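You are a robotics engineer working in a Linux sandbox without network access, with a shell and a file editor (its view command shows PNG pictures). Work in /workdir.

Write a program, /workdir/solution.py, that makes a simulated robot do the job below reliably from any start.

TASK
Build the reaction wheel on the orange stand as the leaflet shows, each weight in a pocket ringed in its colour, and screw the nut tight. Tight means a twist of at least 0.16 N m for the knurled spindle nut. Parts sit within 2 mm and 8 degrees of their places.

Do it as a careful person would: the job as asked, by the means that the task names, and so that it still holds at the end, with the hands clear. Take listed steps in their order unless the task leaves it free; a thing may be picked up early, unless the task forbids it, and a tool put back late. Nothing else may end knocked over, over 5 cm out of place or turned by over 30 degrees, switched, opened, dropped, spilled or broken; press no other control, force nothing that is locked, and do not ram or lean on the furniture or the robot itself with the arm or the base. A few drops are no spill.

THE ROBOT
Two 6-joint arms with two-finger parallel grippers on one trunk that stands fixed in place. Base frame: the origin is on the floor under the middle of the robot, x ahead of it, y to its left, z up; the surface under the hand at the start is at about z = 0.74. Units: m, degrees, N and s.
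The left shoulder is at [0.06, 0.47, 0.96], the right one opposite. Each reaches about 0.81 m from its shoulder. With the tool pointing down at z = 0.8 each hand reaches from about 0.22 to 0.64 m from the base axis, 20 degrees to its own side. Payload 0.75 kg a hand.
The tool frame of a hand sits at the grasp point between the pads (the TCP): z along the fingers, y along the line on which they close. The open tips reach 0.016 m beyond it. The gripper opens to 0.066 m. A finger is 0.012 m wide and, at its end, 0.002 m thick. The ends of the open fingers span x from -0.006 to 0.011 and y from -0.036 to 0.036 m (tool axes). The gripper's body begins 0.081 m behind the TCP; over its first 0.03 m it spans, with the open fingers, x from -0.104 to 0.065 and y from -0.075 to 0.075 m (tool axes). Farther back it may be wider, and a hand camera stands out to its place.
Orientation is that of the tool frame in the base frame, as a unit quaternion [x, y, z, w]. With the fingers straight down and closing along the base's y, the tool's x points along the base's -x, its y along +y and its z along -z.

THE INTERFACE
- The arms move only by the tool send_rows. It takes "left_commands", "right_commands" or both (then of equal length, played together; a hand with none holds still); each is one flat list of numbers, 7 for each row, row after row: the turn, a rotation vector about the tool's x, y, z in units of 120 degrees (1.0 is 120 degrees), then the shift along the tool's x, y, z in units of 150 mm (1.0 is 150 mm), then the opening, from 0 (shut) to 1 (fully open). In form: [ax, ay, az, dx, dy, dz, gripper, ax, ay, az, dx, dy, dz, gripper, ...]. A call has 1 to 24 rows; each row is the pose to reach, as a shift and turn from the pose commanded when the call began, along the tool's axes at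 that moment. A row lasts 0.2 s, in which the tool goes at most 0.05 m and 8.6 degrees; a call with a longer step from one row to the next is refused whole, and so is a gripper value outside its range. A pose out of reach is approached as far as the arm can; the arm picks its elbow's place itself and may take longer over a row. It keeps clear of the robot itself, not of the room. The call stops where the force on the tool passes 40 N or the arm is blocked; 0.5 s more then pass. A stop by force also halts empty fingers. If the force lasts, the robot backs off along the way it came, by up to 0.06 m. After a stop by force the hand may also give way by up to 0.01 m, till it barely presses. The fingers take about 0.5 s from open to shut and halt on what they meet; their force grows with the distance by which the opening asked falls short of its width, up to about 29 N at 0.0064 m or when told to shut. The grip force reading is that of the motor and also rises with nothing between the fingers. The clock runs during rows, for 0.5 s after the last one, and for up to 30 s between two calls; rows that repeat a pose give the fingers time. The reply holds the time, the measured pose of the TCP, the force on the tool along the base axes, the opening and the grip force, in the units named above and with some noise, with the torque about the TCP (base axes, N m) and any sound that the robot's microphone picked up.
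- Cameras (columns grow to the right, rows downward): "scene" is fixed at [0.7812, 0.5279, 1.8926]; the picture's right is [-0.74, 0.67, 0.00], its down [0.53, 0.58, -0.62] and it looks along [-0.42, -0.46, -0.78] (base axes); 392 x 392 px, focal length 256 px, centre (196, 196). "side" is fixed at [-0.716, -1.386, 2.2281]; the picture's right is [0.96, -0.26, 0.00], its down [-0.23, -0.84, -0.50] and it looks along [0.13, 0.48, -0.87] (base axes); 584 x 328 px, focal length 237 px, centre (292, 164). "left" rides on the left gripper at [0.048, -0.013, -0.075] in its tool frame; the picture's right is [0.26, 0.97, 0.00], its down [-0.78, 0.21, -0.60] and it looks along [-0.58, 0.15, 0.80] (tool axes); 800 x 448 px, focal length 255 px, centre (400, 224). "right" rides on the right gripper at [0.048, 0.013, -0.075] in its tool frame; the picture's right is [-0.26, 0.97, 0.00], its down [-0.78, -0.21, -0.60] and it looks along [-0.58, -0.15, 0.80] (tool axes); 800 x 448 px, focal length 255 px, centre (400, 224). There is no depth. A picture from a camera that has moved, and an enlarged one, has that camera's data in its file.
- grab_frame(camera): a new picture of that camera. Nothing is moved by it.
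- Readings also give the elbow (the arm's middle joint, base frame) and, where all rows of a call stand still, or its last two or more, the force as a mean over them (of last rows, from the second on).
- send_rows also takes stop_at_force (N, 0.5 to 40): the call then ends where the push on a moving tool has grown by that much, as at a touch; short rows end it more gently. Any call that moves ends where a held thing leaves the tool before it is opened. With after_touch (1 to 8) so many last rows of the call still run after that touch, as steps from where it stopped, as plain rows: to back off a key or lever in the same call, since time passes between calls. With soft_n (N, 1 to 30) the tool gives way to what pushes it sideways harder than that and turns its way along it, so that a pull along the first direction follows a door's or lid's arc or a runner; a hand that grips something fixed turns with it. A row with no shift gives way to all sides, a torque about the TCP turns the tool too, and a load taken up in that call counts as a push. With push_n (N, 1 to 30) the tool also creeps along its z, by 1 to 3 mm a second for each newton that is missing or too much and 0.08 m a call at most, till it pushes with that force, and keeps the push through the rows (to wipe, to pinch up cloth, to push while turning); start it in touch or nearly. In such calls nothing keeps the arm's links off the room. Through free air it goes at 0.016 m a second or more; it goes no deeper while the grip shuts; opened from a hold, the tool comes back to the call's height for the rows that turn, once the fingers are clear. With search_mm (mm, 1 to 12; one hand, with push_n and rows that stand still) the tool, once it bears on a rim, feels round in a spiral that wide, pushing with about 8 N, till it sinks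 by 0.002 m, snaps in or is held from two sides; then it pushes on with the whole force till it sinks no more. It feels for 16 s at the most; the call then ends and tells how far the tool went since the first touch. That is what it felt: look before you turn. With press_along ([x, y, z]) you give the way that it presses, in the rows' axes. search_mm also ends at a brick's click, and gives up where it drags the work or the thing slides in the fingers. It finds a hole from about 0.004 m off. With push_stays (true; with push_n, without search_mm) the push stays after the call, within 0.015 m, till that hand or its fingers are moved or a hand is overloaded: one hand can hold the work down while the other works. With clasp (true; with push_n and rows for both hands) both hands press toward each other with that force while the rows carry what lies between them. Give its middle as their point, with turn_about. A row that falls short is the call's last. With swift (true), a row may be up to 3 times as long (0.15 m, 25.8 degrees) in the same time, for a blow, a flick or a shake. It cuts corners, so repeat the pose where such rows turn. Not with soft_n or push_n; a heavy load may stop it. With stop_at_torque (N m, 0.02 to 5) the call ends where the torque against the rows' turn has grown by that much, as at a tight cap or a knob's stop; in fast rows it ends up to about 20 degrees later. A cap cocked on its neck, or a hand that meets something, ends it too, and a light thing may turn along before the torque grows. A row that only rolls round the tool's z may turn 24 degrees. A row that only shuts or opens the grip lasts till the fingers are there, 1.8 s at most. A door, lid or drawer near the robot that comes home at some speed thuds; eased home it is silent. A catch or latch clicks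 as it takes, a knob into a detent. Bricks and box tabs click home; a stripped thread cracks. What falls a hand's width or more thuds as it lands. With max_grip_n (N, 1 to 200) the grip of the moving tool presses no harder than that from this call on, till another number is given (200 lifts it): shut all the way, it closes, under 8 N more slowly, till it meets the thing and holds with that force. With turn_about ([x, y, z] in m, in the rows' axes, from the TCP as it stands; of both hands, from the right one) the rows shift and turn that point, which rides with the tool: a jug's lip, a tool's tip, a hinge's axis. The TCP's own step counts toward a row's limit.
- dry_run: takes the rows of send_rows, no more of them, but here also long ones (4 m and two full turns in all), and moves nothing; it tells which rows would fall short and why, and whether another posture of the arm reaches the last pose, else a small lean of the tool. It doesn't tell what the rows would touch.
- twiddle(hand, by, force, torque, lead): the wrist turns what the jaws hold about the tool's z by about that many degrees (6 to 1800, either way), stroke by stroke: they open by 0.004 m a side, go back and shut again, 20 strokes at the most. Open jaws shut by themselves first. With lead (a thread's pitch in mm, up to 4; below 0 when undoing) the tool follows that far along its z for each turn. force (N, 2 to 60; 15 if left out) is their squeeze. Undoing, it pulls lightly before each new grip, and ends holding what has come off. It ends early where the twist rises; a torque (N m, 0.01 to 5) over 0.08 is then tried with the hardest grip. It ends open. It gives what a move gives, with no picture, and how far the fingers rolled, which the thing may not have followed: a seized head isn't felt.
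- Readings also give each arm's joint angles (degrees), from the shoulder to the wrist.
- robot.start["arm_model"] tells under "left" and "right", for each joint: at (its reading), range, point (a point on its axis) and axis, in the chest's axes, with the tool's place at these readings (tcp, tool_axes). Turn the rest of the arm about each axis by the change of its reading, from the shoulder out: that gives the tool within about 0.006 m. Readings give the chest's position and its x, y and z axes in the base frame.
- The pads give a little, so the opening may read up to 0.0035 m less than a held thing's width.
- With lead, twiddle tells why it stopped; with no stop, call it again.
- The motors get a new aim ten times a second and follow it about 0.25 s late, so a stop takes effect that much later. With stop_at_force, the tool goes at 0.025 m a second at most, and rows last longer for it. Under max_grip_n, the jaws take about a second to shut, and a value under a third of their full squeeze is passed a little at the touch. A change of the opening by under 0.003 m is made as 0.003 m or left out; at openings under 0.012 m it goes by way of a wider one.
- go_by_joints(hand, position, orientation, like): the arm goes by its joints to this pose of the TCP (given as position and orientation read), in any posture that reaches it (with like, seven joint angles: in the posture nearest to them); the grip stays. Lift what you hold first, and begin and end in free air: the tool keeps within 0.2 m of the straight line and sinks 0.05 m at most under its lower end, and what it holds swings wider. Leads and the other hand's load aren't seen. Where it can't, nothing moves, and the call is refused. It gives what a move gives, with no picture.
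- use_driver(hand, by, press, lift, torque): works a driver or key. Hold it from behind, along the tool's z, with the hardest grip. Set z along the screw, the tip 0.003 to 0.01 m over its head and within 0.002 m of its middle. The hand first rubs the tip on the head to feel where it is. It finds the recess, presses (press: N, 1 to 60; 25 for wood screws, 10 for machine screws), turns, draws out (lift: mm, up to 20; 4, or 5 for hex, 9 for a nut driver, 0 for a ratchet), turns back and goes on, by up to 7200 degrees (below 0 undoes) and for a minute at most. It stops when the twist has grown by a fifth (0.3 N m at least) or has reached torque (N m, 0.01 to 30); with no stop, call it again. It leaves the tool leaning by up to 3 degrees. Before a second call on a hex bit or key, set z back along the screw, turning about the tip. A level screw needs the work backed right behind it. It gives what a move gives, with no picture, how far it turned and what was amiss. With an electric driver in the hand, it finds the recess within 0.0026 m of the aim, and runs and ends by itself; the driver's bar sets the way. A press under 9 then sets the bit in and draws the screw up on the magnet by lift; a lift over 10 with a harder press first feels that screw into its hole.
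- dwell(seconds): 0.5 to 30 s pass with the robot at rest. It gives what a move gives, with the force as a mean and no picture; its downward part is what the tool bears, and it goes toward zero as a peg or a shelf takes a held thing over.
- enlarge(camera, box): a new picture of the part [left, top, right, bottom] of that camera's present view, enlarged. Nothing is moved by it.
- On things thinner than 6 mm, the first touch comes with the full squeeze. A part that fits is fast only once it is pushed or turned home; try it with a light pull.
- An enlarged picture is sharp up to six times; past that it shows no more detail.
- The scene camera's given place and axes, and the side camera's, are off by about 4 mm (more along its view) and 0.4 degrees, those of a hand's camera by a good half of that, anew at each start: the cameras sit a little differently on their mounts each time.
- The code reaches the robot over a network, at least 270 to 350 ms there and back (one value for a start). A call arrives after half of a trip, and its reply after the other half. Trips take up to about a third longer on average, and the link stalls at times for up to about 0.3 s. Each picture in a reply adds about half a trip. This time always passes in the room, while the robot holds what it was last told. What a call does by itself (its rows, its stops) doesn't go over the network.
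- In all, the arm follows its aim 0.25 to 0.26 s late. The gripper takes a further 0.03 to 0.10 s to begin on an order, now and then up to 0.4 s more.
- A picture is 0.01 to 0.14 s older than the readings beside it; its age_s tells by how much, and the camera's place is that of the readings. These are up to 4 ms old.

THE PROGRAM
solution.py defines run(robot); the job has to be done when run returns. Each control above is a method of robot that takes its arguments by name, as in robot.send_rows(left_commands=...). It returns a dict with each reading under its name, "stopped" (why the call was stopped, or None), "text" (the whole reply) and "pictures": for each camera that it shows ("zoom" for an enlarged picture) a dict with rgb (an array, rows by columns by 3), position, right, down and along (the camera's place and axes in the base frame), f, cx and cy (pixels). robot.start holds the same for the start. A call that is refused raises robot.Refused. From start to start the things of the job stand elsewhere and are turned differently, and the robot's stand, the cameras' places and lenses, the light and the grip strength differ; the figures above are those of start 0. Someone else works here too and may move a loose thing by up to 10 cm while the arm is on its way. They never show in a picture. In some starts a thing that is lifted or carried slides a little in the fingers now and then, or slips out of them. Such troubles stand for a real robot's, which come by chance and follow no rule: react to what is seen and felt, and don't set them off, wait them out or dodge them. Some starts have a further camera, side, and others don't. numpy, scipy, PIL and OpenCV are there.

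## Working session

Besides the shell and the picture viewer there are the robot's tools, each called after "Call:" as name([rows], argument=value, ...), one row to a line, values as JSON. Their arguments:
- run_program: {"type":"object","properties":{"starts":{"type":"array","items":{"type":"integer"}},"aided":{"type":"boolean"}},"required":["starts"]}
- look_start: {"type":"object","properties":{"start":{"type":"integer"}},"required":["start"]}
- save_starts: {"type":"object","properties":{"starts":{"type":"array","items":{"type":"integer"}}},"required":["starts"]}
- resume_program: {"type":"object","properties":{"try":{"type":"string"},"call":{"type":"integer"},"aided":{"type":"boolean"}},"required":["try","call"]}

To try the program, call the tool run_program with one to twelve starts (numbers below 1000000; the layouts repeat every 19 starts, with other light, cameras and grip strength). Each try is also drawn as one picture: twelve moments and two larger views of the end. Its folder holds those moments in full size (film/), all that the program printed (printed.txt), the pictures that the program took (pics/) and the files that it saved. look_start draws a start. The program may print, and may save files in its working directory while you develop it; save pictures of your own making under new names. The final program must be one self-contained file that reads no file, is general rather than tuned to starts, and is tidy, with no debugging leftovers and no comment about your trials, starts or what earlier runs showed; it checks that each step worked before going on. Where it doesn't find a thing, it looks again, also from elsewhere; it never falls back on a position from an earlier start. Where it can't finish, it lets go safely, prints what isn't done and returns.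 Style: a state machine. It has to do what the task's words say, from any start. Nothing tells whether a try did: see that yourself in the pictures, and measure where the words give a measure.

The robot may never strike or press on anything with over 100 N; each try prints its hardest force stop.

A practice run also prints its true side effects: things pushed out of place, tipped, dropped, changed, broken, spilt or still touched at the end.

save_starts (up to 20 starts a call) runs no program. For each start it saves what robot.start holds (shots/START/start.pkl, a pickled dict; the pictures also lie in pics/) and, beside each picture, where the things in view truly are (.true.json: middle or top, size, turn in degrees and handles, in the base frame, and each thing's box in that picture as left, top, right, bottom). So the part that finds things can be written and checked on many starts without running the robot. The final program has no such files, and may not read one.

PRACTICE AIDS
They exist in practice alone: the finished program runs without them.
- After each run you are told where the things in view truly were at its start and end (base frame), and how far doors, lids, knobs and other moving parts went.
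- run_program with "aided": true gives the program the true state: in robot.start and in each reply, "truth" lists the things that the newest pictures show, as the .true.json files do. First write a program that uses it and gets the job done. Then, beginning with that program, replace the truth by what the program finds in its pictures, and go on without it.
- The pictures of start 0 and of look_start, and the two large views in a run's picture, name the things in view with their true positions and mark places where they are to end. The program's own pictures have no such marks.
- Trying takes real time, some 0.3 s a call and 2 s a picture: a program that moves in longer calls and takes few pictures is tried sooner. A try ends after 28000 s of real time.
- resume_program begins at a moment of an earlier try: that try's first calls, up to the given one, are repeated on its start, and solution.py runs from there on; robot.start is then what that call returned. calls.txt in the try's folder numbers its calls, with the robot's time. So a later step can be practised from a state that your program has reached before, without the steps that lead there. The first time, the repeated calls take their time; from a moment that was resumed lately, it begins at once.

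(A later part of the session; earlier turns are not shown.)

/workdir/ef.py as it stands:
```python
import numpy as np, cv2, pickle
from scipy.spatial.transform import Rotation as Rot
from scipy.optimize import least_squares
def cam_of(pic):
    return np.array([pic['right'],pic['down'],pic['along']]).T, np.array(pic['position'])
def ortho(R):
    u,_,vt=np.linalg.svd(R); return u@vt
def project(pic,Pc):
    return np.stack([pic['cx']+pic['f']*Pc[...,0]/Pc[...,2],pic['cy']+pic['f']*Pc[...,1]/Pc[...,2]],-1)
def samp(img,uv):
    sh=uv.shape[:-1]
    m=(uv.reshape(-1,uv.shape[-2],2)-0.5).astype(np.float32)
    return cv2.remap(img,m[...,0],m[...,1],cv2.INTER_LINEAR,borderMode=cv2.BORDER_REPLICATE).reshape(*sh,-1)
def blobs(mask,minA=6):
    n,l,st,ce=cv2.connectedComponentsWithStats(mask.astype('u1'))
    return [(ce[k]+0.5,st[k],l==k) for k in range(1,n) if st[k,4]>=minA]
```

View /workdir/tmp/v.png

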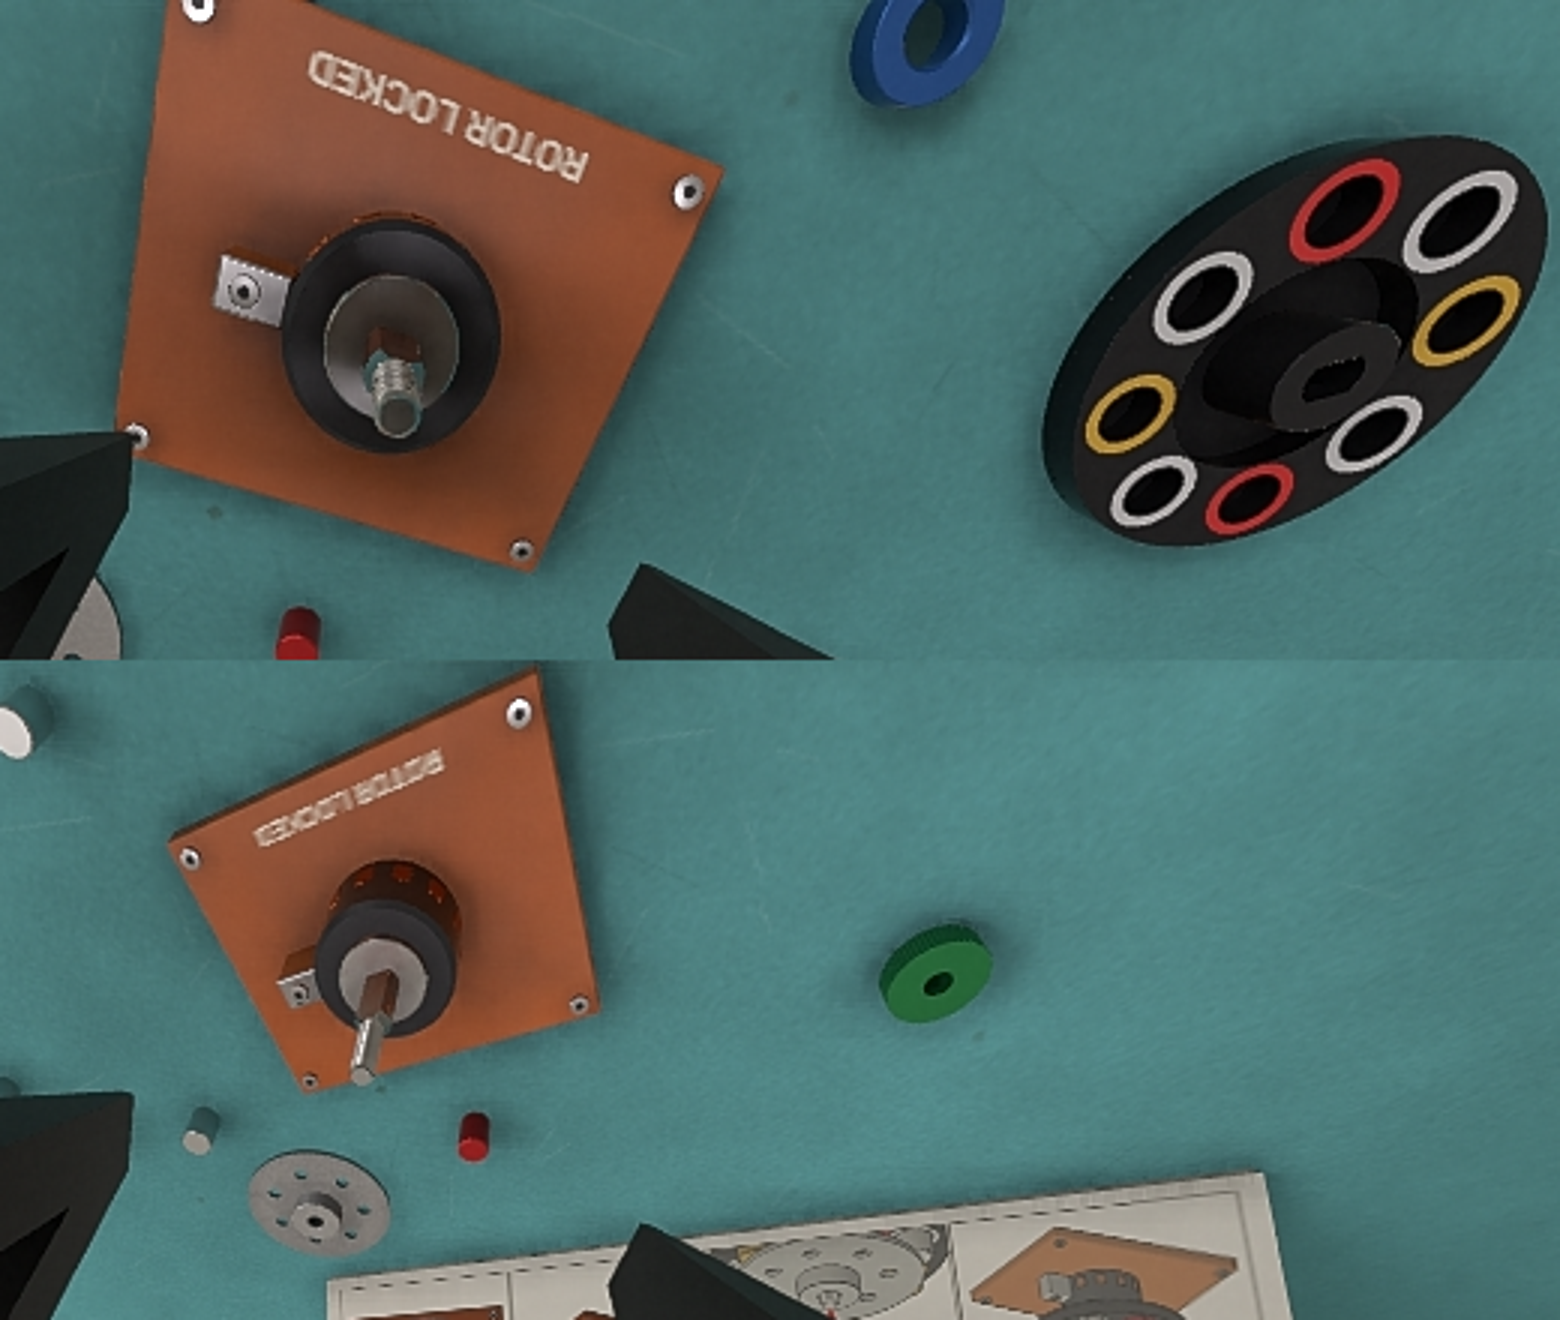

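```bash
cd /workdir; cat > ba.py <<'EOF'
import numpy as np, cv2, pickle, sys
from ef import *
from scipy.optimize import minimize
np.set_printoptions(precision=4,suppress=True,linewidth=170)
def Rz(a): return np.array([[np.cos(a),-np.sin(a),0],[np.sin(a),np.cos(a),0],[0,0,1]])
G=dict(px=0.05,py=0.06,pz=0.008,sx=0.044,sy=0.054,sz=0.010,sr=0.0027,canr=0.021,canz=0.038,flr=0.013,flz=0.043,tipr=0.003,tipz=0.095,
       pitch=0.037,ro=0.0105,ri=0.0075,wz=0.012,wr=0.0493,hubr=0.012,hubz=0.023,
       wtr=0.007,wtz=0.02,nr=0.015,nz=0.015,nb=0.004,spr=0.013,spz=0.01,spb=0.0065,dr=0.039,dz=0.002,dhr=0.012,dhz=0.013,dbr=0.0045,dpr=0.026,dho=0.003)
LUM=np.array([1,1,1])/3;RG=np.array([1,-1,0.]);GB=np.array([-.3,1,-1.]);BG=np.array([0,-1,1.])
def circ(c,r,z,t): return np.stack([c[0]+r*np.cos(t),c[1]+r*np.sin(t),z+0*t],-1)
def feats(kind,cam):
    """list of (fn(G)->points, tangent, outward, w)"""
    F=[]
    def C(cf,rk,zf,n,w,side=0):
        t=(np.arange(n)+.5)*2*np.pi/n
        out=np.stack([np.cos(t),np.sin(t),0*t],-1)
        P=circ(cf(G),G[rk],zf(G),t)
        facing=((cam-P)*out).sum(1)/np.linalg.norm(cam-P,axis=1)
        k=np.ones(n,bool) if side==0 else facing*side>0.03
        t=t[k];out=out[k]
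        if len(t):F.append((lambda g:circ(cf(g),g[rk],zf(g),t),np.stack([-np.sin(t),np.cos(t),0*t],-1),out,w,rk))
    def S(rk,z0,z1,n,w):
        d=np.hypot(*cam[:2]); 
        if d<1.5*G[rk]:return
        a=np.arctan2(cam[1],cam[0]);b=np.arccos(G[rk]/d)
        for t in (a+b,a-b):
            tt=np.full(n,t);z=np.linspace(z0,z1,n)
            F.append((lambda g,tt=tt,z=z:circ((0,0),g[rk],z,tt),np.tile([0,0,1.],(n,1)),np.stack([np.cos(tt),np.sin(tt),0*tt],-1),w,rk))
    O=lambda g:(0,0)
    if kind=='stand':
        for o in ([1,0],[-1,0],[0,1],[0,-1]):
            o=np.array(o+[0.]);t=np.array([-o[1],o[0],0]);s=np.linspace(-.9,.9,24)
            near=(cam@o)>abs(o@[G['px'],G['py'],0])
            if near: continue
            F.append((lambda g,o=o,t=t,s=s:(o+s[:,None]*t)*[g['px'],g['py'],0]+[0,0,g['pz']],np.tile(t,(24,1)),np.tile(o,(24,1)),RG,'plate'))
        for o in ([1,0],[-1,0],[0,1],[0,-1]):
            o=np.array(o+[0.]);t=np.array([-o[1],o[0],0]);s=np.linspace(-.9,.9,24)
            if (cam@o)>abs(o@[G['px'],G['py'],0])+0.01:
                F.append((lambda g,o=o,t=t,s=s:(o+s[:,None]*t)*[g['px'],g['py'],0]+[0,0,g.get('pb',0)],np.tile(t,(24,1)),np.tile(o,(24,1)),RG,'platelow'))
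        for a in (1,-1):
            for b in (1,-1):
                C(lambda g,a=a,b=b:(a*g['sx'],b*g['sy']),'sr',lambda g:g['sz'],10,-RG,-1)
        C(O,'canr',lambda g:g['canz'],30,-RG,-1)
        S('canr',0.024,0.034,4,-RG)
        C(O,'flr',lambda g:g['flz'],30,LUM,-1)
    elif 'wheel' in kind:
        for k in range(8):
            cf=lambda g,k=k:(g['pitch']*np.cos(k*np.pi/4),g['pitch']*np.sin(k*np.pi/4))
            C(cf,'ro',lambda g:g['wz'],16,np.array([1,0,0]));C(cf,'ri',lambda g:g['wz'],16,np.array([-1,0,0]))
        C(O,'wr',lambda g:g['wz'],60,-LUM,-1);C(O,'wr',lambda g:0,60,-LUM,1)
    elif 'weight' in kind:
        w=RG
        C(O,'wtr',lambda g:g['wtz']-0.0003,14,w,-1)
        if 'steel' not in kind:
            S('wtr',0.004,0.016,3,w);C(O,'wtr',lambda g:0.0003,14,w,1)
    elif 'nut' in kind:
        C(O,'nr',lambda g:g['nz'],24,np.array([0,0,-1]),-1);S('nr',0.003,0.012,3,np.array([0,0,-1]));C(O,'nr',lambda g:0,24,np.array([0,0,-1]),1)
        C(O,'nb',lambda g:g['nz'],12,np.array([0,-1,0]))
    elif 'spacer' in kind:
        C(O,'spr',lambda g:g['spz']-0.0003,24,BG,-1);S('spr',0.003,0.007,2,BG);C(O,'spr',lambda g:0.0003,24,BG,1)
    elif 'disc' in kind:
        C(O,'dr',lambda g:g['dz'],50,RG,-1);C(O,'dr',lambda g:0,50,RG,1)
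        C(O,'dbr',lambda g:g['dhz'],12,-LUM)
    return F
def search(img,uv,n,w,rng,ok):
    s=np.arange(-rng-1,rng+1.01,0.5)
    t=np.stack([-n[:,1],n[:,0]],-1)
    pr=sum(samp(img,uv[:,None]+s[None,:,None]*n[:,None]+k*t[:,None])@w for k in (-.7,0,.7))/3
    g=pr[:,:-2]-pr[:,2:]; s=s[1:-1]
    k=np.argmax(g[:,1:-1]*np.exp(-.5*(s[1:-1]/rng)**2),1)+1; i=np.arange(len(k))
    a,b,c=g[i,k-1],g[i,k],g[i,k+1]
    off=s[k]+0.5*np.clip(0.5*(a-c)/np.minimum(a-2*b+c,-1e-6),-1,1)
    good=(b>6)&(b>=a)&(b>=c)&(samp(ok,uv[:,None])[:,0,0]>0.99)
    return uv+off[:,None]*n,good
def okmask(pic):
    im=cv2.GaussianBlur(pic['rgb'],(0,0),1.5).astype(float)
    dark=(im.max(2)<48)
    n,l=cv2.connectedComponents(dark.astype('u1'))
    ids=set(l[-1,:])|set(l[250:,0])|set(l[250:,-1]);ids.discard(0)
    m=np.isin(l,list(ids)); m[:135]=False
    m=cv2.dilate(m.astype('u1'),np.ones((7,7)))
    ok=(1-m).astype('f');ok[:3]=0;ok[-3:]=0;ok[:,:3]=0;ok[:,-3:]=0
    return ok
def measure(e,objs,rng):
    pic=e['pic'];R,p=e['R'],e['p'];img=pic['rgb'].astype('f');M=[]
    if 'ok' not in e:e['ok']=okmask(pic)
    for oi,o in enumerate(objs):
        Ro=Rz(o['yaw']);c=np.array([o['x'],o['y'],0.74])
        pc=(c-p)@R
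        if pc[2]<0.04 or np.linalg.norm(pc)>0.42: continue
        for fn,T,out,w,nm in feats(o['name'],Ro.T@(p-c)):
            P=fn(G)@Ro.T+c;f=lambda X:project(pic,(X-p)@R)
            uv=f(P);t=f(P+1e-4*T@Ro.T)-uv;n=np.stack([t[:,1],-t[:,0]],-1);n/=np.linalg.norm(n,axis=1)[:,None]+1e-12
            n*=np.sign(((f(P+1e-4*out@Ro.T)-uv)*n).sum(1))[:,None]
            m,good=search(img,uv,n,w,rng,e['ok'])
            good&=((P-p)@R)[:,2]>0.02
            if good.any():M.append((oi,fn,good,m[good],n[good],nm))
    return M
def resid(e,M,objs,g,R,p):
    r=[]
    for oi,fn,good,m,n,nm in M:
        o=objs[oi];P=fn(g)[good]@Rz(o['yaw']).T+[o['x'],o['y'],0.74]
        r.append(((project(e['pic'],(P-p)@R)-m)*n).sum(1))
    return np.concatenate(r) if r else np.zeros(0)
def fitcam(e,objs,rngs):
    for rng in rngs:
        M=measure(e,objs,rng)
        if not M: return 0,9
        P=np.concatenate([fn(G)[good]@Rz(objs[oi]['yaw']).T+[objs[oi]['x'],objs[oi]['y'],0.74] for oi,fn,good,m,n,nm in M])
        m=np.concatenate([x[3] for x in M]);n=np.concatenate([x[4] for x in M])
        f=lambda x:np.r_[((project(e['pic'],(P-e['p']-x[3:])@(Rot.from_rotvec(x[:3]).as_matrix()@e['R']))-m)*n).sum(1),x[:3]/0.05,x[3:]/0.01]
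        s=least_squares(f,np.zeros(6),loss='cauchy',f_scale=max(0.3,rng/5),x_scale=[1,1,1,.2,.2,.2],max_nfev=25)
        e['R']=Rot.from_rotvec(s.x[:3]).as_matrix()@e['R'];e['p']=e['p']+s.x[3:]
    return (abs(s.fun[:-6])<0.6).sum(),np.median(abs(s.fun[:-6]))
def draw(e,objs,sc=2):
    pic=e['pic'];im=cv2.resize(pic['rgb'],None,fx=sc,fy=sc,interpolation=cv2.INTER_CUBIC)
    for o in objs:
        Ro=Rz(o['yaw']);c=np.array([o['x'],o['y'],0.74])
        if ((c-e['p'])@e['R'])[2]<0.04:continue
        for fn,*_ in feats(o['name'],Ro.T@(e['p']-c)):
            for u,v in project(pic,(fn(G)@Ro.T+c-e['p'])@e['R'])*sc:
                if 0<=u<im.shape[1] and 0<=v<im.shape[0]: im[int(v):int(v)+2,int(u):int(u)+2]=(255,255,0)
    return im
def load(d):
    L=pickle.load(open(d+'/log.pkl','rb'));objs=[]
    for e in L:
        R,p=cam_of(e['pic']);e['R0']=ortho(R);e['p0']=p;e['R']=e['R0'].copy();e['p']=p.copy()
        for t in e['truth']:
            if t['name']!='leaflet' and not any(np.hypot(o['x']-t['centre'][0],o['y']-t['centre'][1])<0.004 for o in objs):
                objs.append(dict(name=t['name'],x=t['centre'][0],y=t['centre'][1],yaw=np.radians(t['yaw'])))
    return L,objs
def coarse(e,objs):
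    pic=e['pic'];im=cv2.GaussianBlur(pic['rgb'],(0,0),1).astype('f')
    teal=np.clip(((im[...,1]-im[...,0])/(im[...,1]+5)-0.12)/0.12,0,1)*np.clip(((im[...,2]+5)/(im[...,1]+5)-0.7)/0.1,0,1)*np.clip((1.3-(im[...,2]+5)/(im[...,1]+5))/0.1,0,1)*np.clip((im[...,1]-35)/15,0,1)
    if 'ok' not in e:e['ok']=okmask(pic)
    sc=((1-2*teal)*e['ok']).astype('f')
    Pin=[];Pout=[];t=np.arange(12)*np.pi/6
    for o in objs:
        r,z={'stand':(0.046,0.008),'pocke':(0.044,0.008),'clamp':(0.034,0.002),'knurl':(0.011,0.012),'space':(0.010,0.008)}.get(o['name'][:5],(0.003,0.019))
        Pin.append(circ((o['x'],o['y']),r,0.74+z,t))
        Pout.append(circ((o['x'],o['y']),(r+0.018) if o['name']!='stand' else 0.08,0.74+z/2,t))
    P=np.concatenate(Pin+Pout);w=np.r_[np.ones(len(P)//2),-np.ones(len(P)//2)]
    k=(((P-e['p'])@e['R'])[:,2]>0.04)&(np.linalg.norm(P-e['p'],axis=1)<0.4);P=P[k];w=w[k]
    def cost(x,img):
        uv=project(pic,(P-e['p']-x[3:]*0.1)@(Rot.from_rotvec(x[:3]).as_matrix()@e['R']))
        return -(samp(img,uv[None])[0,:,0]*w).sum()+(x[:3]**2).sum()/0.1**2+(x[3:]**2).sum()/0.06**2
    b=cv2.GaussianBlur(sc,(0,0),2.5);g=np.radians(np.arange(-7.5,7.6,1.5))
    x=min((np.array([a,bb,c,0,0,0]) for a in g for bb in g for c in g),key=lambda x:cost(x,b))
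    x=minimize(cost,x,args=(cv2.GaussianBlur(sc,(0,0),1.5),),method='Nelder-Mead',options=dict(initial_simplex=x+np.vstack([np.zeros(6),np.eye(6)*0.02]),maxfev=800)).x
    e['R']=Rot.from_rotvec(x[:3]).as_matrix()@e['R'];e['p']=e['p']+x[3:]*0.1
EOF
python3 - <<'EOF'
from ba import *
from PIL import Image
L,objs=load('runs/005_start5')
ims=[]
for i in (7,13,19):
    e=L[i];coarse(e,objs);print(fitcam(e,objs,[8,5,3,2]),e['p']-e['p0'],Rot.from_matrix(e['R']@e['R0'].T).as_rotvec(degrees=True))
    ims.append(draw(e,objs+[dict(name='stand',x=0.495,y=0.108,yaw=0)])[:560])
Image.fromarray(np.vstack(ims)).save('tmp/v.png')
def ray(e,u,v):
    p=e['pic'];d=e['R']@np.array([(u-p['cx'])/p['f'],(v-p['cy'])/p['f'],1]);return e['p'],d/np.linalg.norm(d)
def tri(rs):
    A=sum(np.eye(3)-np.outer(d,d) for o,d in rs);b=sum((np.eye(3)-np.outer(d,d))@o for o,d in rs);return np.linalg.solve(A,b)
for nm,a,b in [('s1',(688,191),(519,713)),('s2',(521,551),(579,1005)),('s3',(136,436),(310,1081)),('s4',(198,4),(189,858)),('tip',(398,413),(364,1074)),('fl',(391,345),(383,977)),('c',(723,170),(538,672))]:
    print(nm,tri([ray(L[7],280+a[0]/3,a[1]/3),ray(L[13],280+b[0]/3,(b[1]-660)/3)]))
EOF
```

```text
(np.int64(329), np.float64(0.1736597313661146)) [ 0.0043 -0.0003  0.0004] [-2.3644  1.3126  2.4231]
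(np.int64(54), np.float64(0.1607793404941321)) [-0.0006 -0.0027  0.0003] [-2.4854  1.4148  2.7191]
(np.int64(256), np.float64(0.2166388670293099)) [ 0.0013 -0.0033 -0.0011] [-2.0389  0.3823  3.6974]
s1 [0.4438 0.168  0.7514]
s2 [0.54   0.1678 0.7514]
s3 [0.5398 0.0518 0.7517]
s4 [0.4439 0.0513 0.7505]
tip [0.4922 0.1104 0.8335]
fl [0.4914 0.1099 0.7804]
c [0.4375 0.1749 0.7479]
```

View /workdir/tmp/v.png

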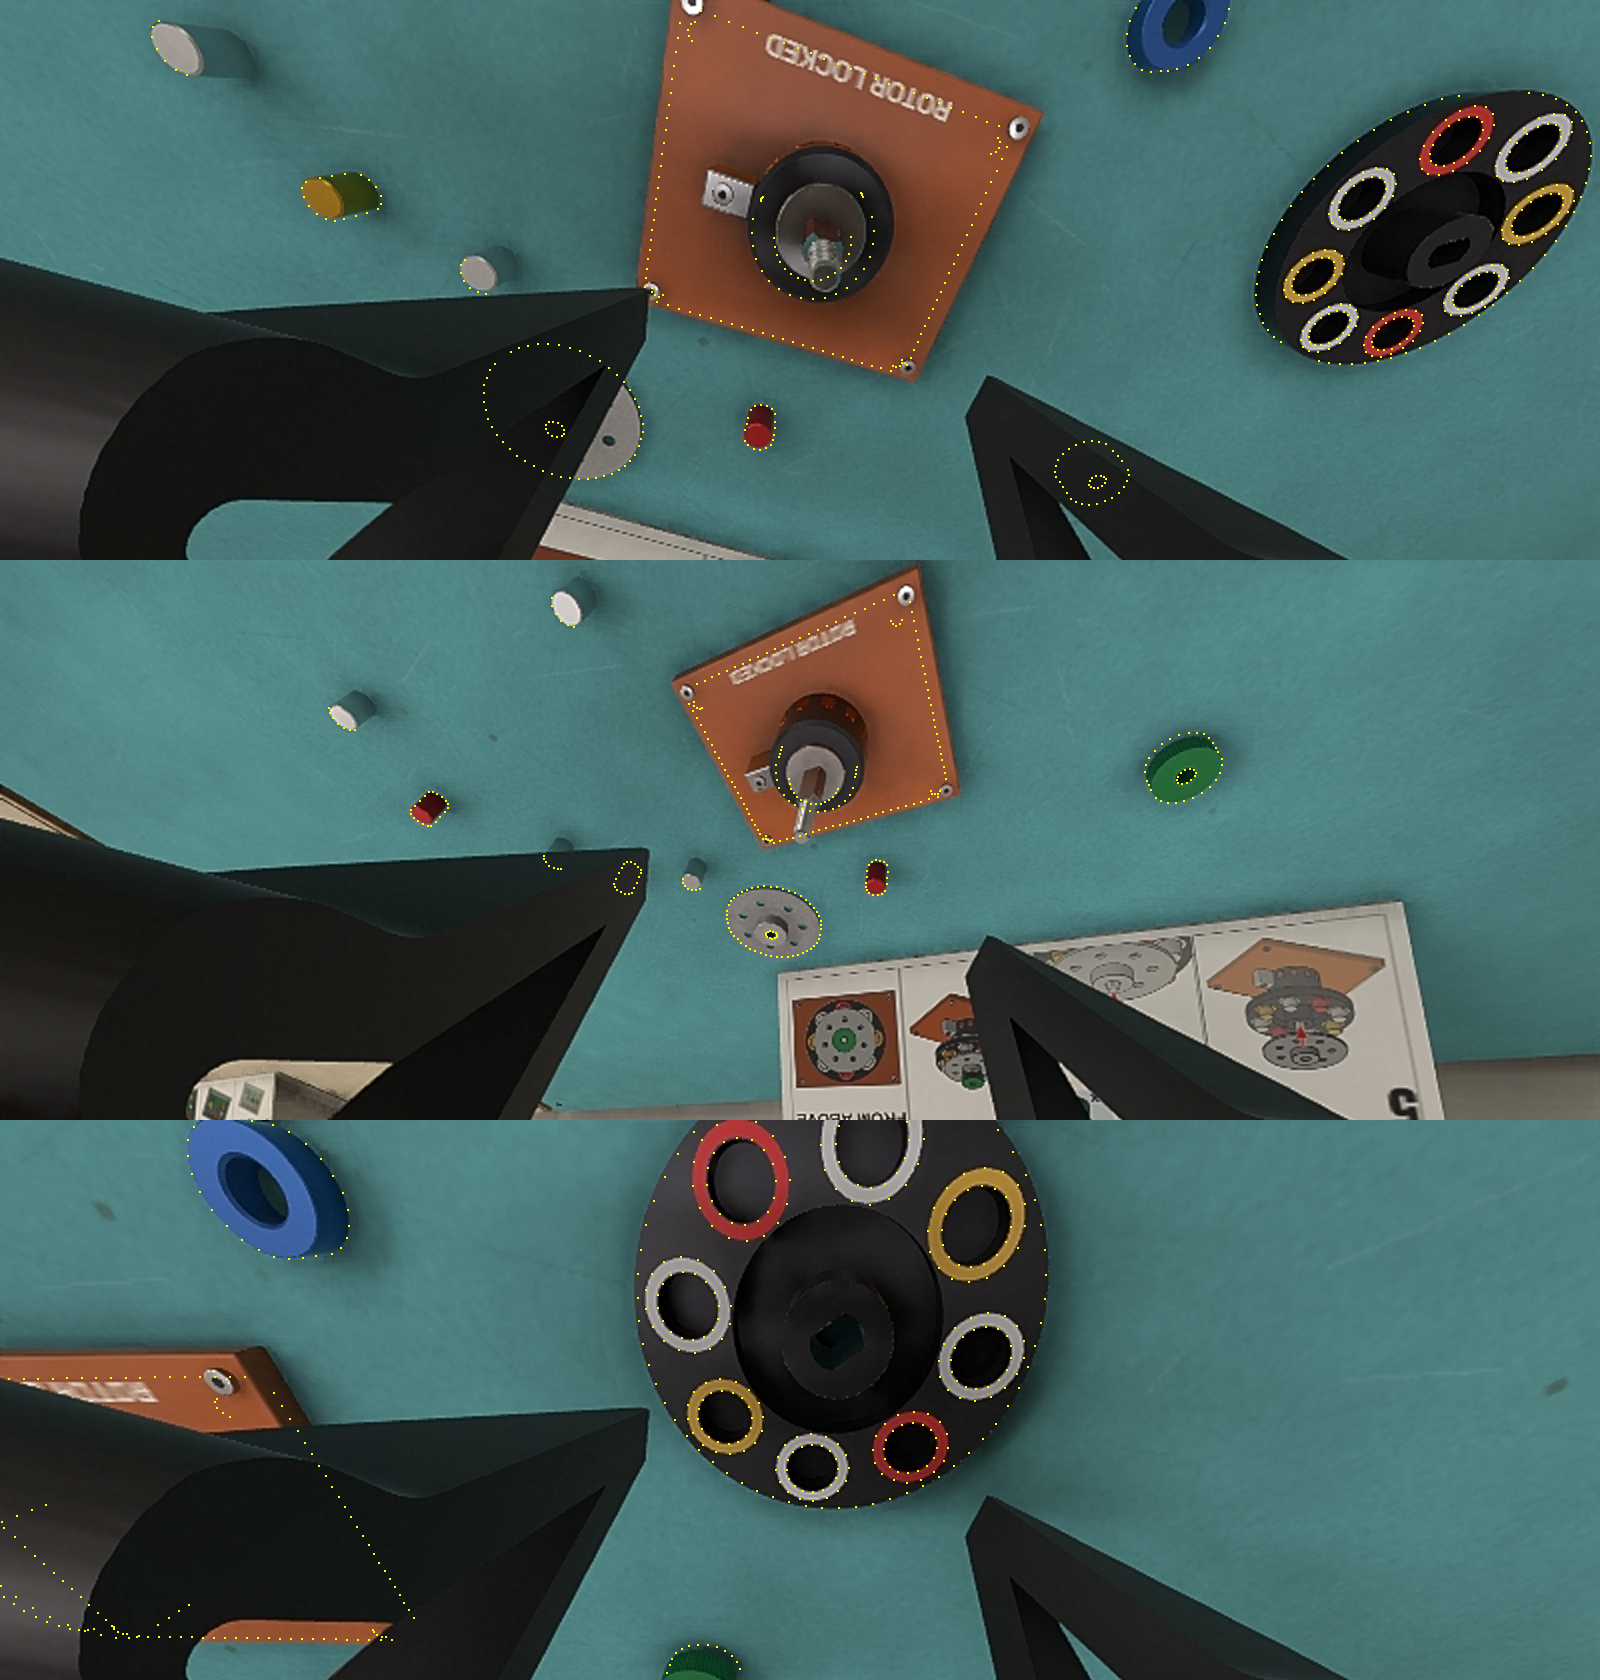

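```bash
cd /workdir; cat > ba2.py <<'EOF'
from ba import *
from PIL import Image
from scipy.sparse import lil_matrix
G.update(px=0.055,py=0.065,sx=0.048,sy=0.058,sz=0.011,canr=0.022,canz=0.036,flz=0.040,pb=0.0005)
def runba(d):
    L,objs=load(d)
    st=dict(name='stand',x=0.494,y=0.109,yaw=0.)
    for e in L:
        coarse(e,objs+[st]);e['q']=fitcam(e,objs,[8,5,3,2])
    ok=[e for e in L[:18] if e['q'][0]>40 and e['q'][1]<0.3]
    for rng in (14,10,6,4,2):
        Ms=[measure(e,[st],rng) for e in ok]
        f=lambda x:np.concatenate([resid(e,M,[dict(x=x[0],y=x[1],yaw=x[2])],G,e['R'],e['p']) for e,M in zip(ok,Ms)])
        x=least_squares(f,[st['x'],st['y'],st['yaw']],loss='cauchy',f_scale=rng/4,x_scale=[.01,.01,.1]).x
        st.update(x=x[0],y=x[1],yaw=x[2])
    print(d,len(ok),st)
    objs.append(st)
    for e in L:
        a=dict(e);a['R']=e['R0'].copy();a['p']=e['p0'].copy();coarse(a,objs);qa=fitcam(a,objs,[8,5,3,2])
        qe=fitcam(e,objs,[5,3,2])
        if qa[0]>qe[0]:e.update(a);qe=qa
        e['q']=qe
    return L,objs
if __name__=='__main__':
    out={}
    for s in (0,3,5):
        L,objs=runba(f'runs/005_start{s}')
        for i,e in enumerate(L): print(i,e['side'],e['q'][0],round(e['q'][1],2),(e['p']-e['p0'])*1000,Rot.from_matrix(e['R']@e['R0'].T).as_rotvec(degrees=True))
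        out[s]=(L,objs)
    pickle.dump(out,open('tmp/ba.pkl','wb'))
EOF
time python3 ba2.py
```

```text
runs/005_start0 18 {'name': 'stand', 'x': np.float64(0.49234472938034657), 'y': np.float64(0.10974292126337203), 'yaw': np.float64(0.0019773800167629065)}
0 left 270 0.18 [-2.6948 -7.7036 -1.3907] [ 1.9106 -2.1968  1.0226]
1 left 211 0.22 [-2.804  -6.2156 -0.3288] [ 1.435  -1.8671 -0.0803]
2 left 139 0.31 [-3.6299 -5.6083  0.3783] [ 0.763  -1.3402 -0.9653]
3 left 146 0.3 [-4.2344 -5.0023  1.0171] [ 0.1607 -0.8381 -1.9226]
4 left 125 0.31 [-3.2097 -5.4756  0.3855] [ 0.6926 -1.2621 -0.9632]
5 left 202 0.19 [-2.7663 -6.3645 -0.2063] [ 1.3647 -1.8489 -0.0573]
6 left 274 0.16 [-2.6467 -7.7135 -1.2588] [ 1.8932 -2.2096  0.993 ]
7 left 163 0.16 [-2.6315 -9.071  -3.6129] [ 2.0975 -2.6179  0.8935]
8 left 271 0.16 [-2.9661 -7.7146 -1.1861] [ 1.8903 -2.2286  1.0077]
9 left 148 0.15 [-0.8518 -3.3954 -0.8201] [ 1.1096 -1.6954  0.9017]
10 left 267 0.18 [-2.6069 -7.5248 -1.0574] [ 1.8982 -2.2206  1.0215]
11 left 405 0.17 [-2.8455 -8.3265 -1.0209] [ 0.9428 -2.305  -0.4231]
12 left 154 0.18 [-2.7817 -2.2721 -1.7731] [ 1.4038 -1.3846  0.0265]
13 left 340 0.15 [-0.9323 -6.0155  0.3961] [ 1.3772 -1.6569  0.0378]
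14 left 189 0.23 [-2.9655 -6.0216 -0.0368] [ 1.2154 -1.6905 -0.2895]
15 left 135 0.33 [-3.5658 -7.031  -0.0494] [ 1.2907 -1.7541 -0.2793]
16 left 433 0.18 [ 1.466  -8.7898 -2.7813] [ 2.1711 -1.9512  0.8834]
17 left 144 0.14 [-3.2367 -3.6339  0.586 ] [ 1.4548 -2.3242  0.8852]
18 left 282 0.27 [ 0.5613 -6.5181  0.1223] [ 2.885  -0.7129 -0.1091]
19 left 177 0.17 [-1.4059 -4.8456 -0.084 ] [ 2.1189 -1.1164 -0.6049]
20 left 189 0.17 [-2.8199 -5.7615  0.3891] [ 1.8623 -1.2516 -1.1523]
21 left 280 0.2 [-3.2933 -6.481   0.6024] [ 1.1041 -1.1065 -1.5714]
22 left 248 0.17 [-2.4986 -5.6599  0.1868] [ 1.8715 -1.23   -1.1036]
23 left 230 0.22 [-1.9613 -7.2785 -0.6567] [ 3.1023 -1.4059 -0.4941]
24 left 164 0.19 [-1.6762 -6.2021 -1.2162] [ 2.671  -1.3708 -0.7217]
25 left 179 0.26 [-2.3116 -4.2328  1.2104] [ 2.1597 -1.3973 -0.6821]
26 left 277 0.15 [-3.309  -4.2771  0.6432] [ 2.1745 -0.6839 -0.9558]
27 left 269 0.14 [-1.9444 -7.1539  0.7769] [ 1.3794 -1.5562 -1.5038]
28 left 328 0.22 [-0.9218 -6.1267 -0.7094] [ 2.7529 -1.3525  0.3439]
29 left 142 0.19 [-3.7577 -5.2737 -0.9075] [ 0.5883 -2.2671  0.1019]
30 left 128 0.23 [-5.0679 -5.0295 -0.2417] [ 0.0207 -1.437  -1.0631]
31 left 134 0.2 [-8.0245 -4.9224  0.9606] [-0.5233 -0.4964 -2.141 ]
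32 left 102 0.14 [-5.8458 -7.2301 -1.5711] [ 0.8685 -2.4747  1.4283]
33 left 99 0.17 [-7.9231 -5.8008 -1.7305] [ 0.0768 -2.0552 -0.5308]
34 left 100 0.26 [-5.4685 -4.6864  1.55  ] [ 0.2138 -0.7106 -1.793 ]
35 right 130 0.18 [ 1.2287  4.1564 -2.2126] [-1.9567 -1.4716  1.6565]
36 right 116 0.21 [ 1.2393  4.9377 -2.0428] [-1.7288 -1.3253  2.0642]
37 right 128 0.2 [-0.0712  7.5886 -1.8519] [-1.27   -0.823   2.4431]
38 right 149 0.27 [-0.4778  7.4477 -1.1667] [-1.0972 -0.7145  2.5985]
39 right 142 0.23 [ 0.3336  7.6874 -0.7985] [-1.1848 -0.6588  2.703 ]
40 right 138 0.3 [-1.9942  8.4495 -1.4268] [-0.8481 -0.3902  2.7642]
41 right 112 0.27 [-5.3772 10.4465 -1.9987] [-0.1954  0.2347  2.6113]
42 right 138 0.21 [-2.5577  8.4817 -1.6475] [-0.5524 -0.3772  2.7757]
43 right 136 0.22 [1.1911 7.7767 0.435 ] [-0.8123 -0.7862  2.8579]
44 right 147 0.24 [ 0.6519  8.5482 -0.4713] [-0.9702 -0.8386  2.8065]
45 right 139 0.22 [ 0.1592  7.5034 -0.2495] [-0.8882 -0.6985  2.8365]
46 right 126 0.2 [ 2.0227  4.4306 -2.3   ] [-0.4873 -1.7721  1.8227]
runs/005_start3 3 {'name': 'stand', 'x': np.float64(0.4924069676440757), 'y': np.float64(0.11010920949983967), 'yaw': np.float64(-0.0010721583095115186)}
0 left 363 0.36 [-1.7736 -0.7834  0.4664] [1.922  0.5318 3.5696]
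1 left 318 0.34 [-2.0798  0.075  -0.4848] [1.2176 1.0664 3.1071]
2 left 266 0.37 [-1.7275  0.7164 -2.1109] [0.3924 1.7225 2.5844]
3 left 209 0.35 [-1.8609  0.9136 -4.2162] [-0.3199  2.1061  1.8532]
4 left 259 0.37 [-1.6198  0.7382 -1.9011] [0.3561 1.8219 2.5534]
5 left 291 0.35 [-1.8163 -0.1054 -0.7809] [1.1955 1.1301 3.1105]
6 left 359 0.35 [-1.9794 -0.7906  0.2477] [1.9447 0.4733 3.5657]
7 left 177 0.15 [-2.7334 -3.2771 -2.2678] [ 2.0993 -0.1797  3.5087]
8 left 388 0.36 [-1.7582 -0.6141  0.5107] [1.9402 0.5175 3.5936]
9 left 179 0.14 [-4.3396  0.6859  0.278 ] [ 2.2362 -0.2682  3.615 ]
10 left 378 0.34 [-2.0191 -0.4054  0.0727] [1.9366 0.4568 3.5653]
11 left 353 0.37 [-0.6143 -2.0328 -3.0413] [ 0.9185 -0.0229  3.411 ]
12 left 157 0.25 [-0.806   2.3976 -0.0664] [1.3062 2.1219 2.5506]
13 left 361 0.3 [-3.7494  1.662  -1.7992] [0.7544 0.9535 2.915 ]
14 left 295 0.37 [-2.1831 -0.0189 -0.996 ] [0.9454 1.2916 2.9785]
15 left 242 0.34 [-1.8951  0.0273 -1.091 ] [0.9726 1.3373 2.9672]
16 left 330 0.3 [-0.0617 -3.5744 -3.3376] [ 1.9664 -0.1978  3.4668]
17 left 133 0.18 [1.8384 3.802  0.1258] [1.8034 0.9873 3.4912]
18 left 277 0.2 [-0.6507 -2.8105  1.761 ] [1.4727 1.4759 3.3086]
19 left 193 0.22 [-0.3249 -2.881   2.3049] [1.4503 1.5558 3.2974]
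20 left 178 0.21 [-1.2539 -2.6462  1.0502] [0.4659 1.7163 3.0769]
21 left 250 0.27 [-1.7621 -2.744  -0.4054] [-0.5678  1.8521  2.4352]
22 left 261 0.17 [-1.0637 -2.5665  0.9595] [0.3603 1.7674 3.0544]
23 left 189 0.19 [-1.4639 -2.6553  2.1379] [1.3846 1.2567 3.2711]
24 left 156 0.25 [ 1.1941 -3.6317  1.2727] [1.2066 1.4228 3.3761]
25 left 273 0.2 [-2.5513 -0.1535  2.3957] [1.3486 1.0616 3.2976]
26 left 285 0.2 [-3.0942 -1.3407  0.1087] [-0.0481  2.0652  2.6488]
27 left 279 0.2 [ 0.6521 -3.125  -0.0193] [0.3246 0.7384 3.3575]
28 left 297 0.2 [ 0.0939 -4.2063  1.9672] [1.5976 1.4911 3.4189]
29 left 158 0.17 [-0.4794  1.6703 -1.759 ] [1.6173 0.5515 3.2505]
30 left 136 0.28 [-0.7071  2.0887 -2.6399] [0.8954 1.6829 2.6189]
31 left 108 0.4 [-0.2444  2.3337 -2.7305] [0.5555 2.7332 1.9512]
32 left 100 0.16 [-3.2105  5.0003 -4.7777] [1.9638 1.2931 3.5595]
33 left 91 0.16 [-0.9321  2.5608 -2.8691] [0.5859 1.8925 2.6025]
34 left 81 0.15 [-1.6824  1.6363 -3.5384] [0.2332 2.6907 1.7743]
35 right 124 0.15 [ 2.8722  4.6601 -1.9973] [-2.0629  1.3784 -3.8631]
36 right 123 0.19 [ 3.3944  5.1266 -1.403 ] [-1.4835  2.2946 -3.4351]
37 right 126 0.3 [ 4.0137  4.6249 -2.4301] [-0.3101  3.3523 -2.5112]
38 right 124 0.25 [ 2.6355  6.2267 -1.1937] [ 0.4907  3.7467 -1.7791]
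39 right 133 0.26 [ 2.566   7.1905 -1.3449] [ 0.7233  3.7781 -1.6224]
40 right 121 0.18 [ 2.7006  6.9822 -1.5502] [ 0.7388  3.7969 -1.5868]
41 right 141 0.27 [ 3.8657  5.0383 -2.7668] [ 0.5601  3.9786 -1.2954]
42 right 127 0.29 [ 6.8111 11.4228  0.1195] [ 3.0554  2.2853 -1.3886]
43 right 164 0.26 [10.3042  9.5121 -2.4379] [ 2.7917  0.0216 -2.9614]
44 right 154 0.25 [10.3972 10.029  -0.28  ] [ 3.1851  0.7625 -2.287 ]
45 right 137 0.33 [10.2625 10.9728  2.0601] [ 3.1911  1.4051 -1.7086]
46 right 137 0.28 [10.0448 10.9093  1.942 ] [ 3.2222  1.3772 -1.6669]
runs/005_start5 16 {'name': 'stand', 'x': np.float64(0.49246039714935425), 'y': np.float64(0.10986559184591405), 'yaw': np.float64(0.0005955410309603289)}
0 left 171 0.12 [ 0.3935 -3.5443 -1.9187] [-1.6615  1.097   2.4401]
1 left 164 0.2 [ 0.5206 -3.4739 -0.5725] [-2.0273  1.347   3.0831]
2 left 142 0.19 [ 2.547  -1.1884  1.0354] [-2.3681  1.7533  3.1914]
3 left 135 0.26 [4.4994 2.1944 1.7892] [-2.4094  1.6763  3.0364]
4 left 149 0.24 [ 2.7889 -0.9435  1.5114] [-2.3913  1.7917  3.1336]
5 left 159 0.21 [ 0.604  -3.5869 -0.4005] [-2.0533  1.4156  3.0416]
6 left 170 0.1 [ 0.0485 -3.7924 -1.9659] [-1.6432  1.091   2.4193]
7 left 390 0.18 [ 5.1307 -0.5444  0.1264] [-2.2998  1.4223  2.506 ]
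8 left 173 0.11 [ 0.1499 -3.6873 -1.9976] [-1.6409  1.0668  2.4308]
9 left 159 0.15 [-0.0558  1.2712 -3.0444] [-2.2466  1.7289  2.1882]
10 left 176 0.1 [ 0.1816 -3.4293 -1.9143] [-1.6301  1.0924  2.4425]
11 left 275 0.24 [ 4.6547 -1.661   0.2718] [-2.4419  1.6185  3.0091]
12 left 162 0.13 [-0.4918  0.8291 -1.1512] [-2.4529  1.7094  2.9438]
13 left 141 0.13 [ 0.0442 -3.5976  0.5745] [-2.2591  1.5794  2.673 ]
14 left 155 0.2 [ 0.3933 -3.7846  0.0785] [-2.0426  1.3729  3.1334]
15 left 150 0.18 [ 0.4677 -3.6559 -0.4911] [-1.9766  1.2636  3.2229]
16 left 177 0.14 [ 5.8212  1.1568 -0.7996] [-1.9301  0.7807  2.588 ]
17 left 145 0.2 [-2.079   3.0789 -4.0483] [-2.0315  1.4844  2.2639]
18 left 296 0.19 [ 1.3052 -3.5931 -1.1069] [-2.1933  0.4489  3.3951]
19 left 272 0.22 [ 1.2364 -3.3643 -1.0528] [-2.0283  0.3583  3.6827]
20 left 273 0.3 [ 2.0011 -2.7004 -0.247 ] [-2.1776  0.358   3.8998]
21 left 326 0.25 [ 2.5116 -1.6284  0.3306] [-2.2196  0.2884  3.9986]
22 left 273 0.28 [ 2.0308 -2.6142 -0.1348] [-2.2118  0.3252  3.8943]
23 left 276 0.21 [ 1.4845 -3.3943 -1.0204] [-1.9967  0.3633  3.6971]
24 left 187 0.16 [ 4.9749 -1.3201 -0.134 ] [-1.9384  0.2168  3.6848]
25 left 269 0.28 [-2.9345 -2.9194 -2.2645] [-1.7511  0.2935  3.7002]
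26 left 316 0.17 [-0.2324 -2.8677  0.1233] [-1.8188  0.5458  3.8435]
27 left 292 0.17 [ 3.7527 -1.4136  0.0831] [-2.3047  0.3123  3.6213]
28 left 337 0.16 [ 0.468  -3.9004 -0.8644] [-2.2833  0.3842  3.2326]
29 left 125 0.21 [ 0.7498 -1.7698 -0.6148] [-1.9204  2.1506  2.862 ]
30 left 118 0.19 [ 1.7696 -1.1721  0.4818] [-1.9707  2.2515  3.2213]
31 left 113 0.22 [ 3.9168 -0.243   0.8477] [-1.8557  2.0088  3.4185]
32 left 99 0.14 [ 0.5772 -2.357   0.0664] [-1.8092  2.0716  2.1544]
33 left 91 0.19 [-0.2383 -1.6382 -0.2514] [-2.1959  1.8425  3.2327]
34 left 116 0.19 [ 3.9724 -0.0611  2.7611] [-1.8403  2.2668  3.2801]
35 right 172 0.27 [-0.734  -7.2127  1.7708] [-2.4808  0.5336  1.1041]
36 right 146 0.35 [-1.069  -9.2338 -0.1332] [-2.3639  0.4375  1.1603]
37 right 110 0.32 [ -1.5455 -10.2214  -3.0941] [-2.4343  0.1842  0.9008]
38 right 108 0.36 [-2.5235 -8.9203 -2.4735] [-1.9979  0.5985  1.4224]
39 right 141 0.38 [-2.0867 -9.0315 -3.0087] [-1.769   0.5635  1.6424]
40 right 148 0.37 [-2.4216 -9.2128 -2.9165] [-1.7678  0.6068  1.6529]
41 right 96 0.28 [ -0.6274 -10.2094  -5.6697] [-2.253   0.1613  1.0213]
42 right 154 0.22 [-3.4083 -4.6528 -2.4263] [-0.9166  0.2104  1.832 ]
43 right 160 0.13 [ 3.234  -5.7186 -2.0512] [-0.3637 -0.793   1.483 ]
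44 right 146 0.19 [ 1.3719 -5.2306 -3.0183] [-0.4377 -0.5447  1.7209]
45 right 153 0.19 [ 0.8755 -5.6472 -2.7901] [-0.4797 -0.3348  1.8391]
46 right 156 0.24 [ 0.4436 -3.5475 -2.0399] [-0.267  -0.5352  1.6268]
real	0m37.077s
user	0m36.523s
sys	0m1.048s
```

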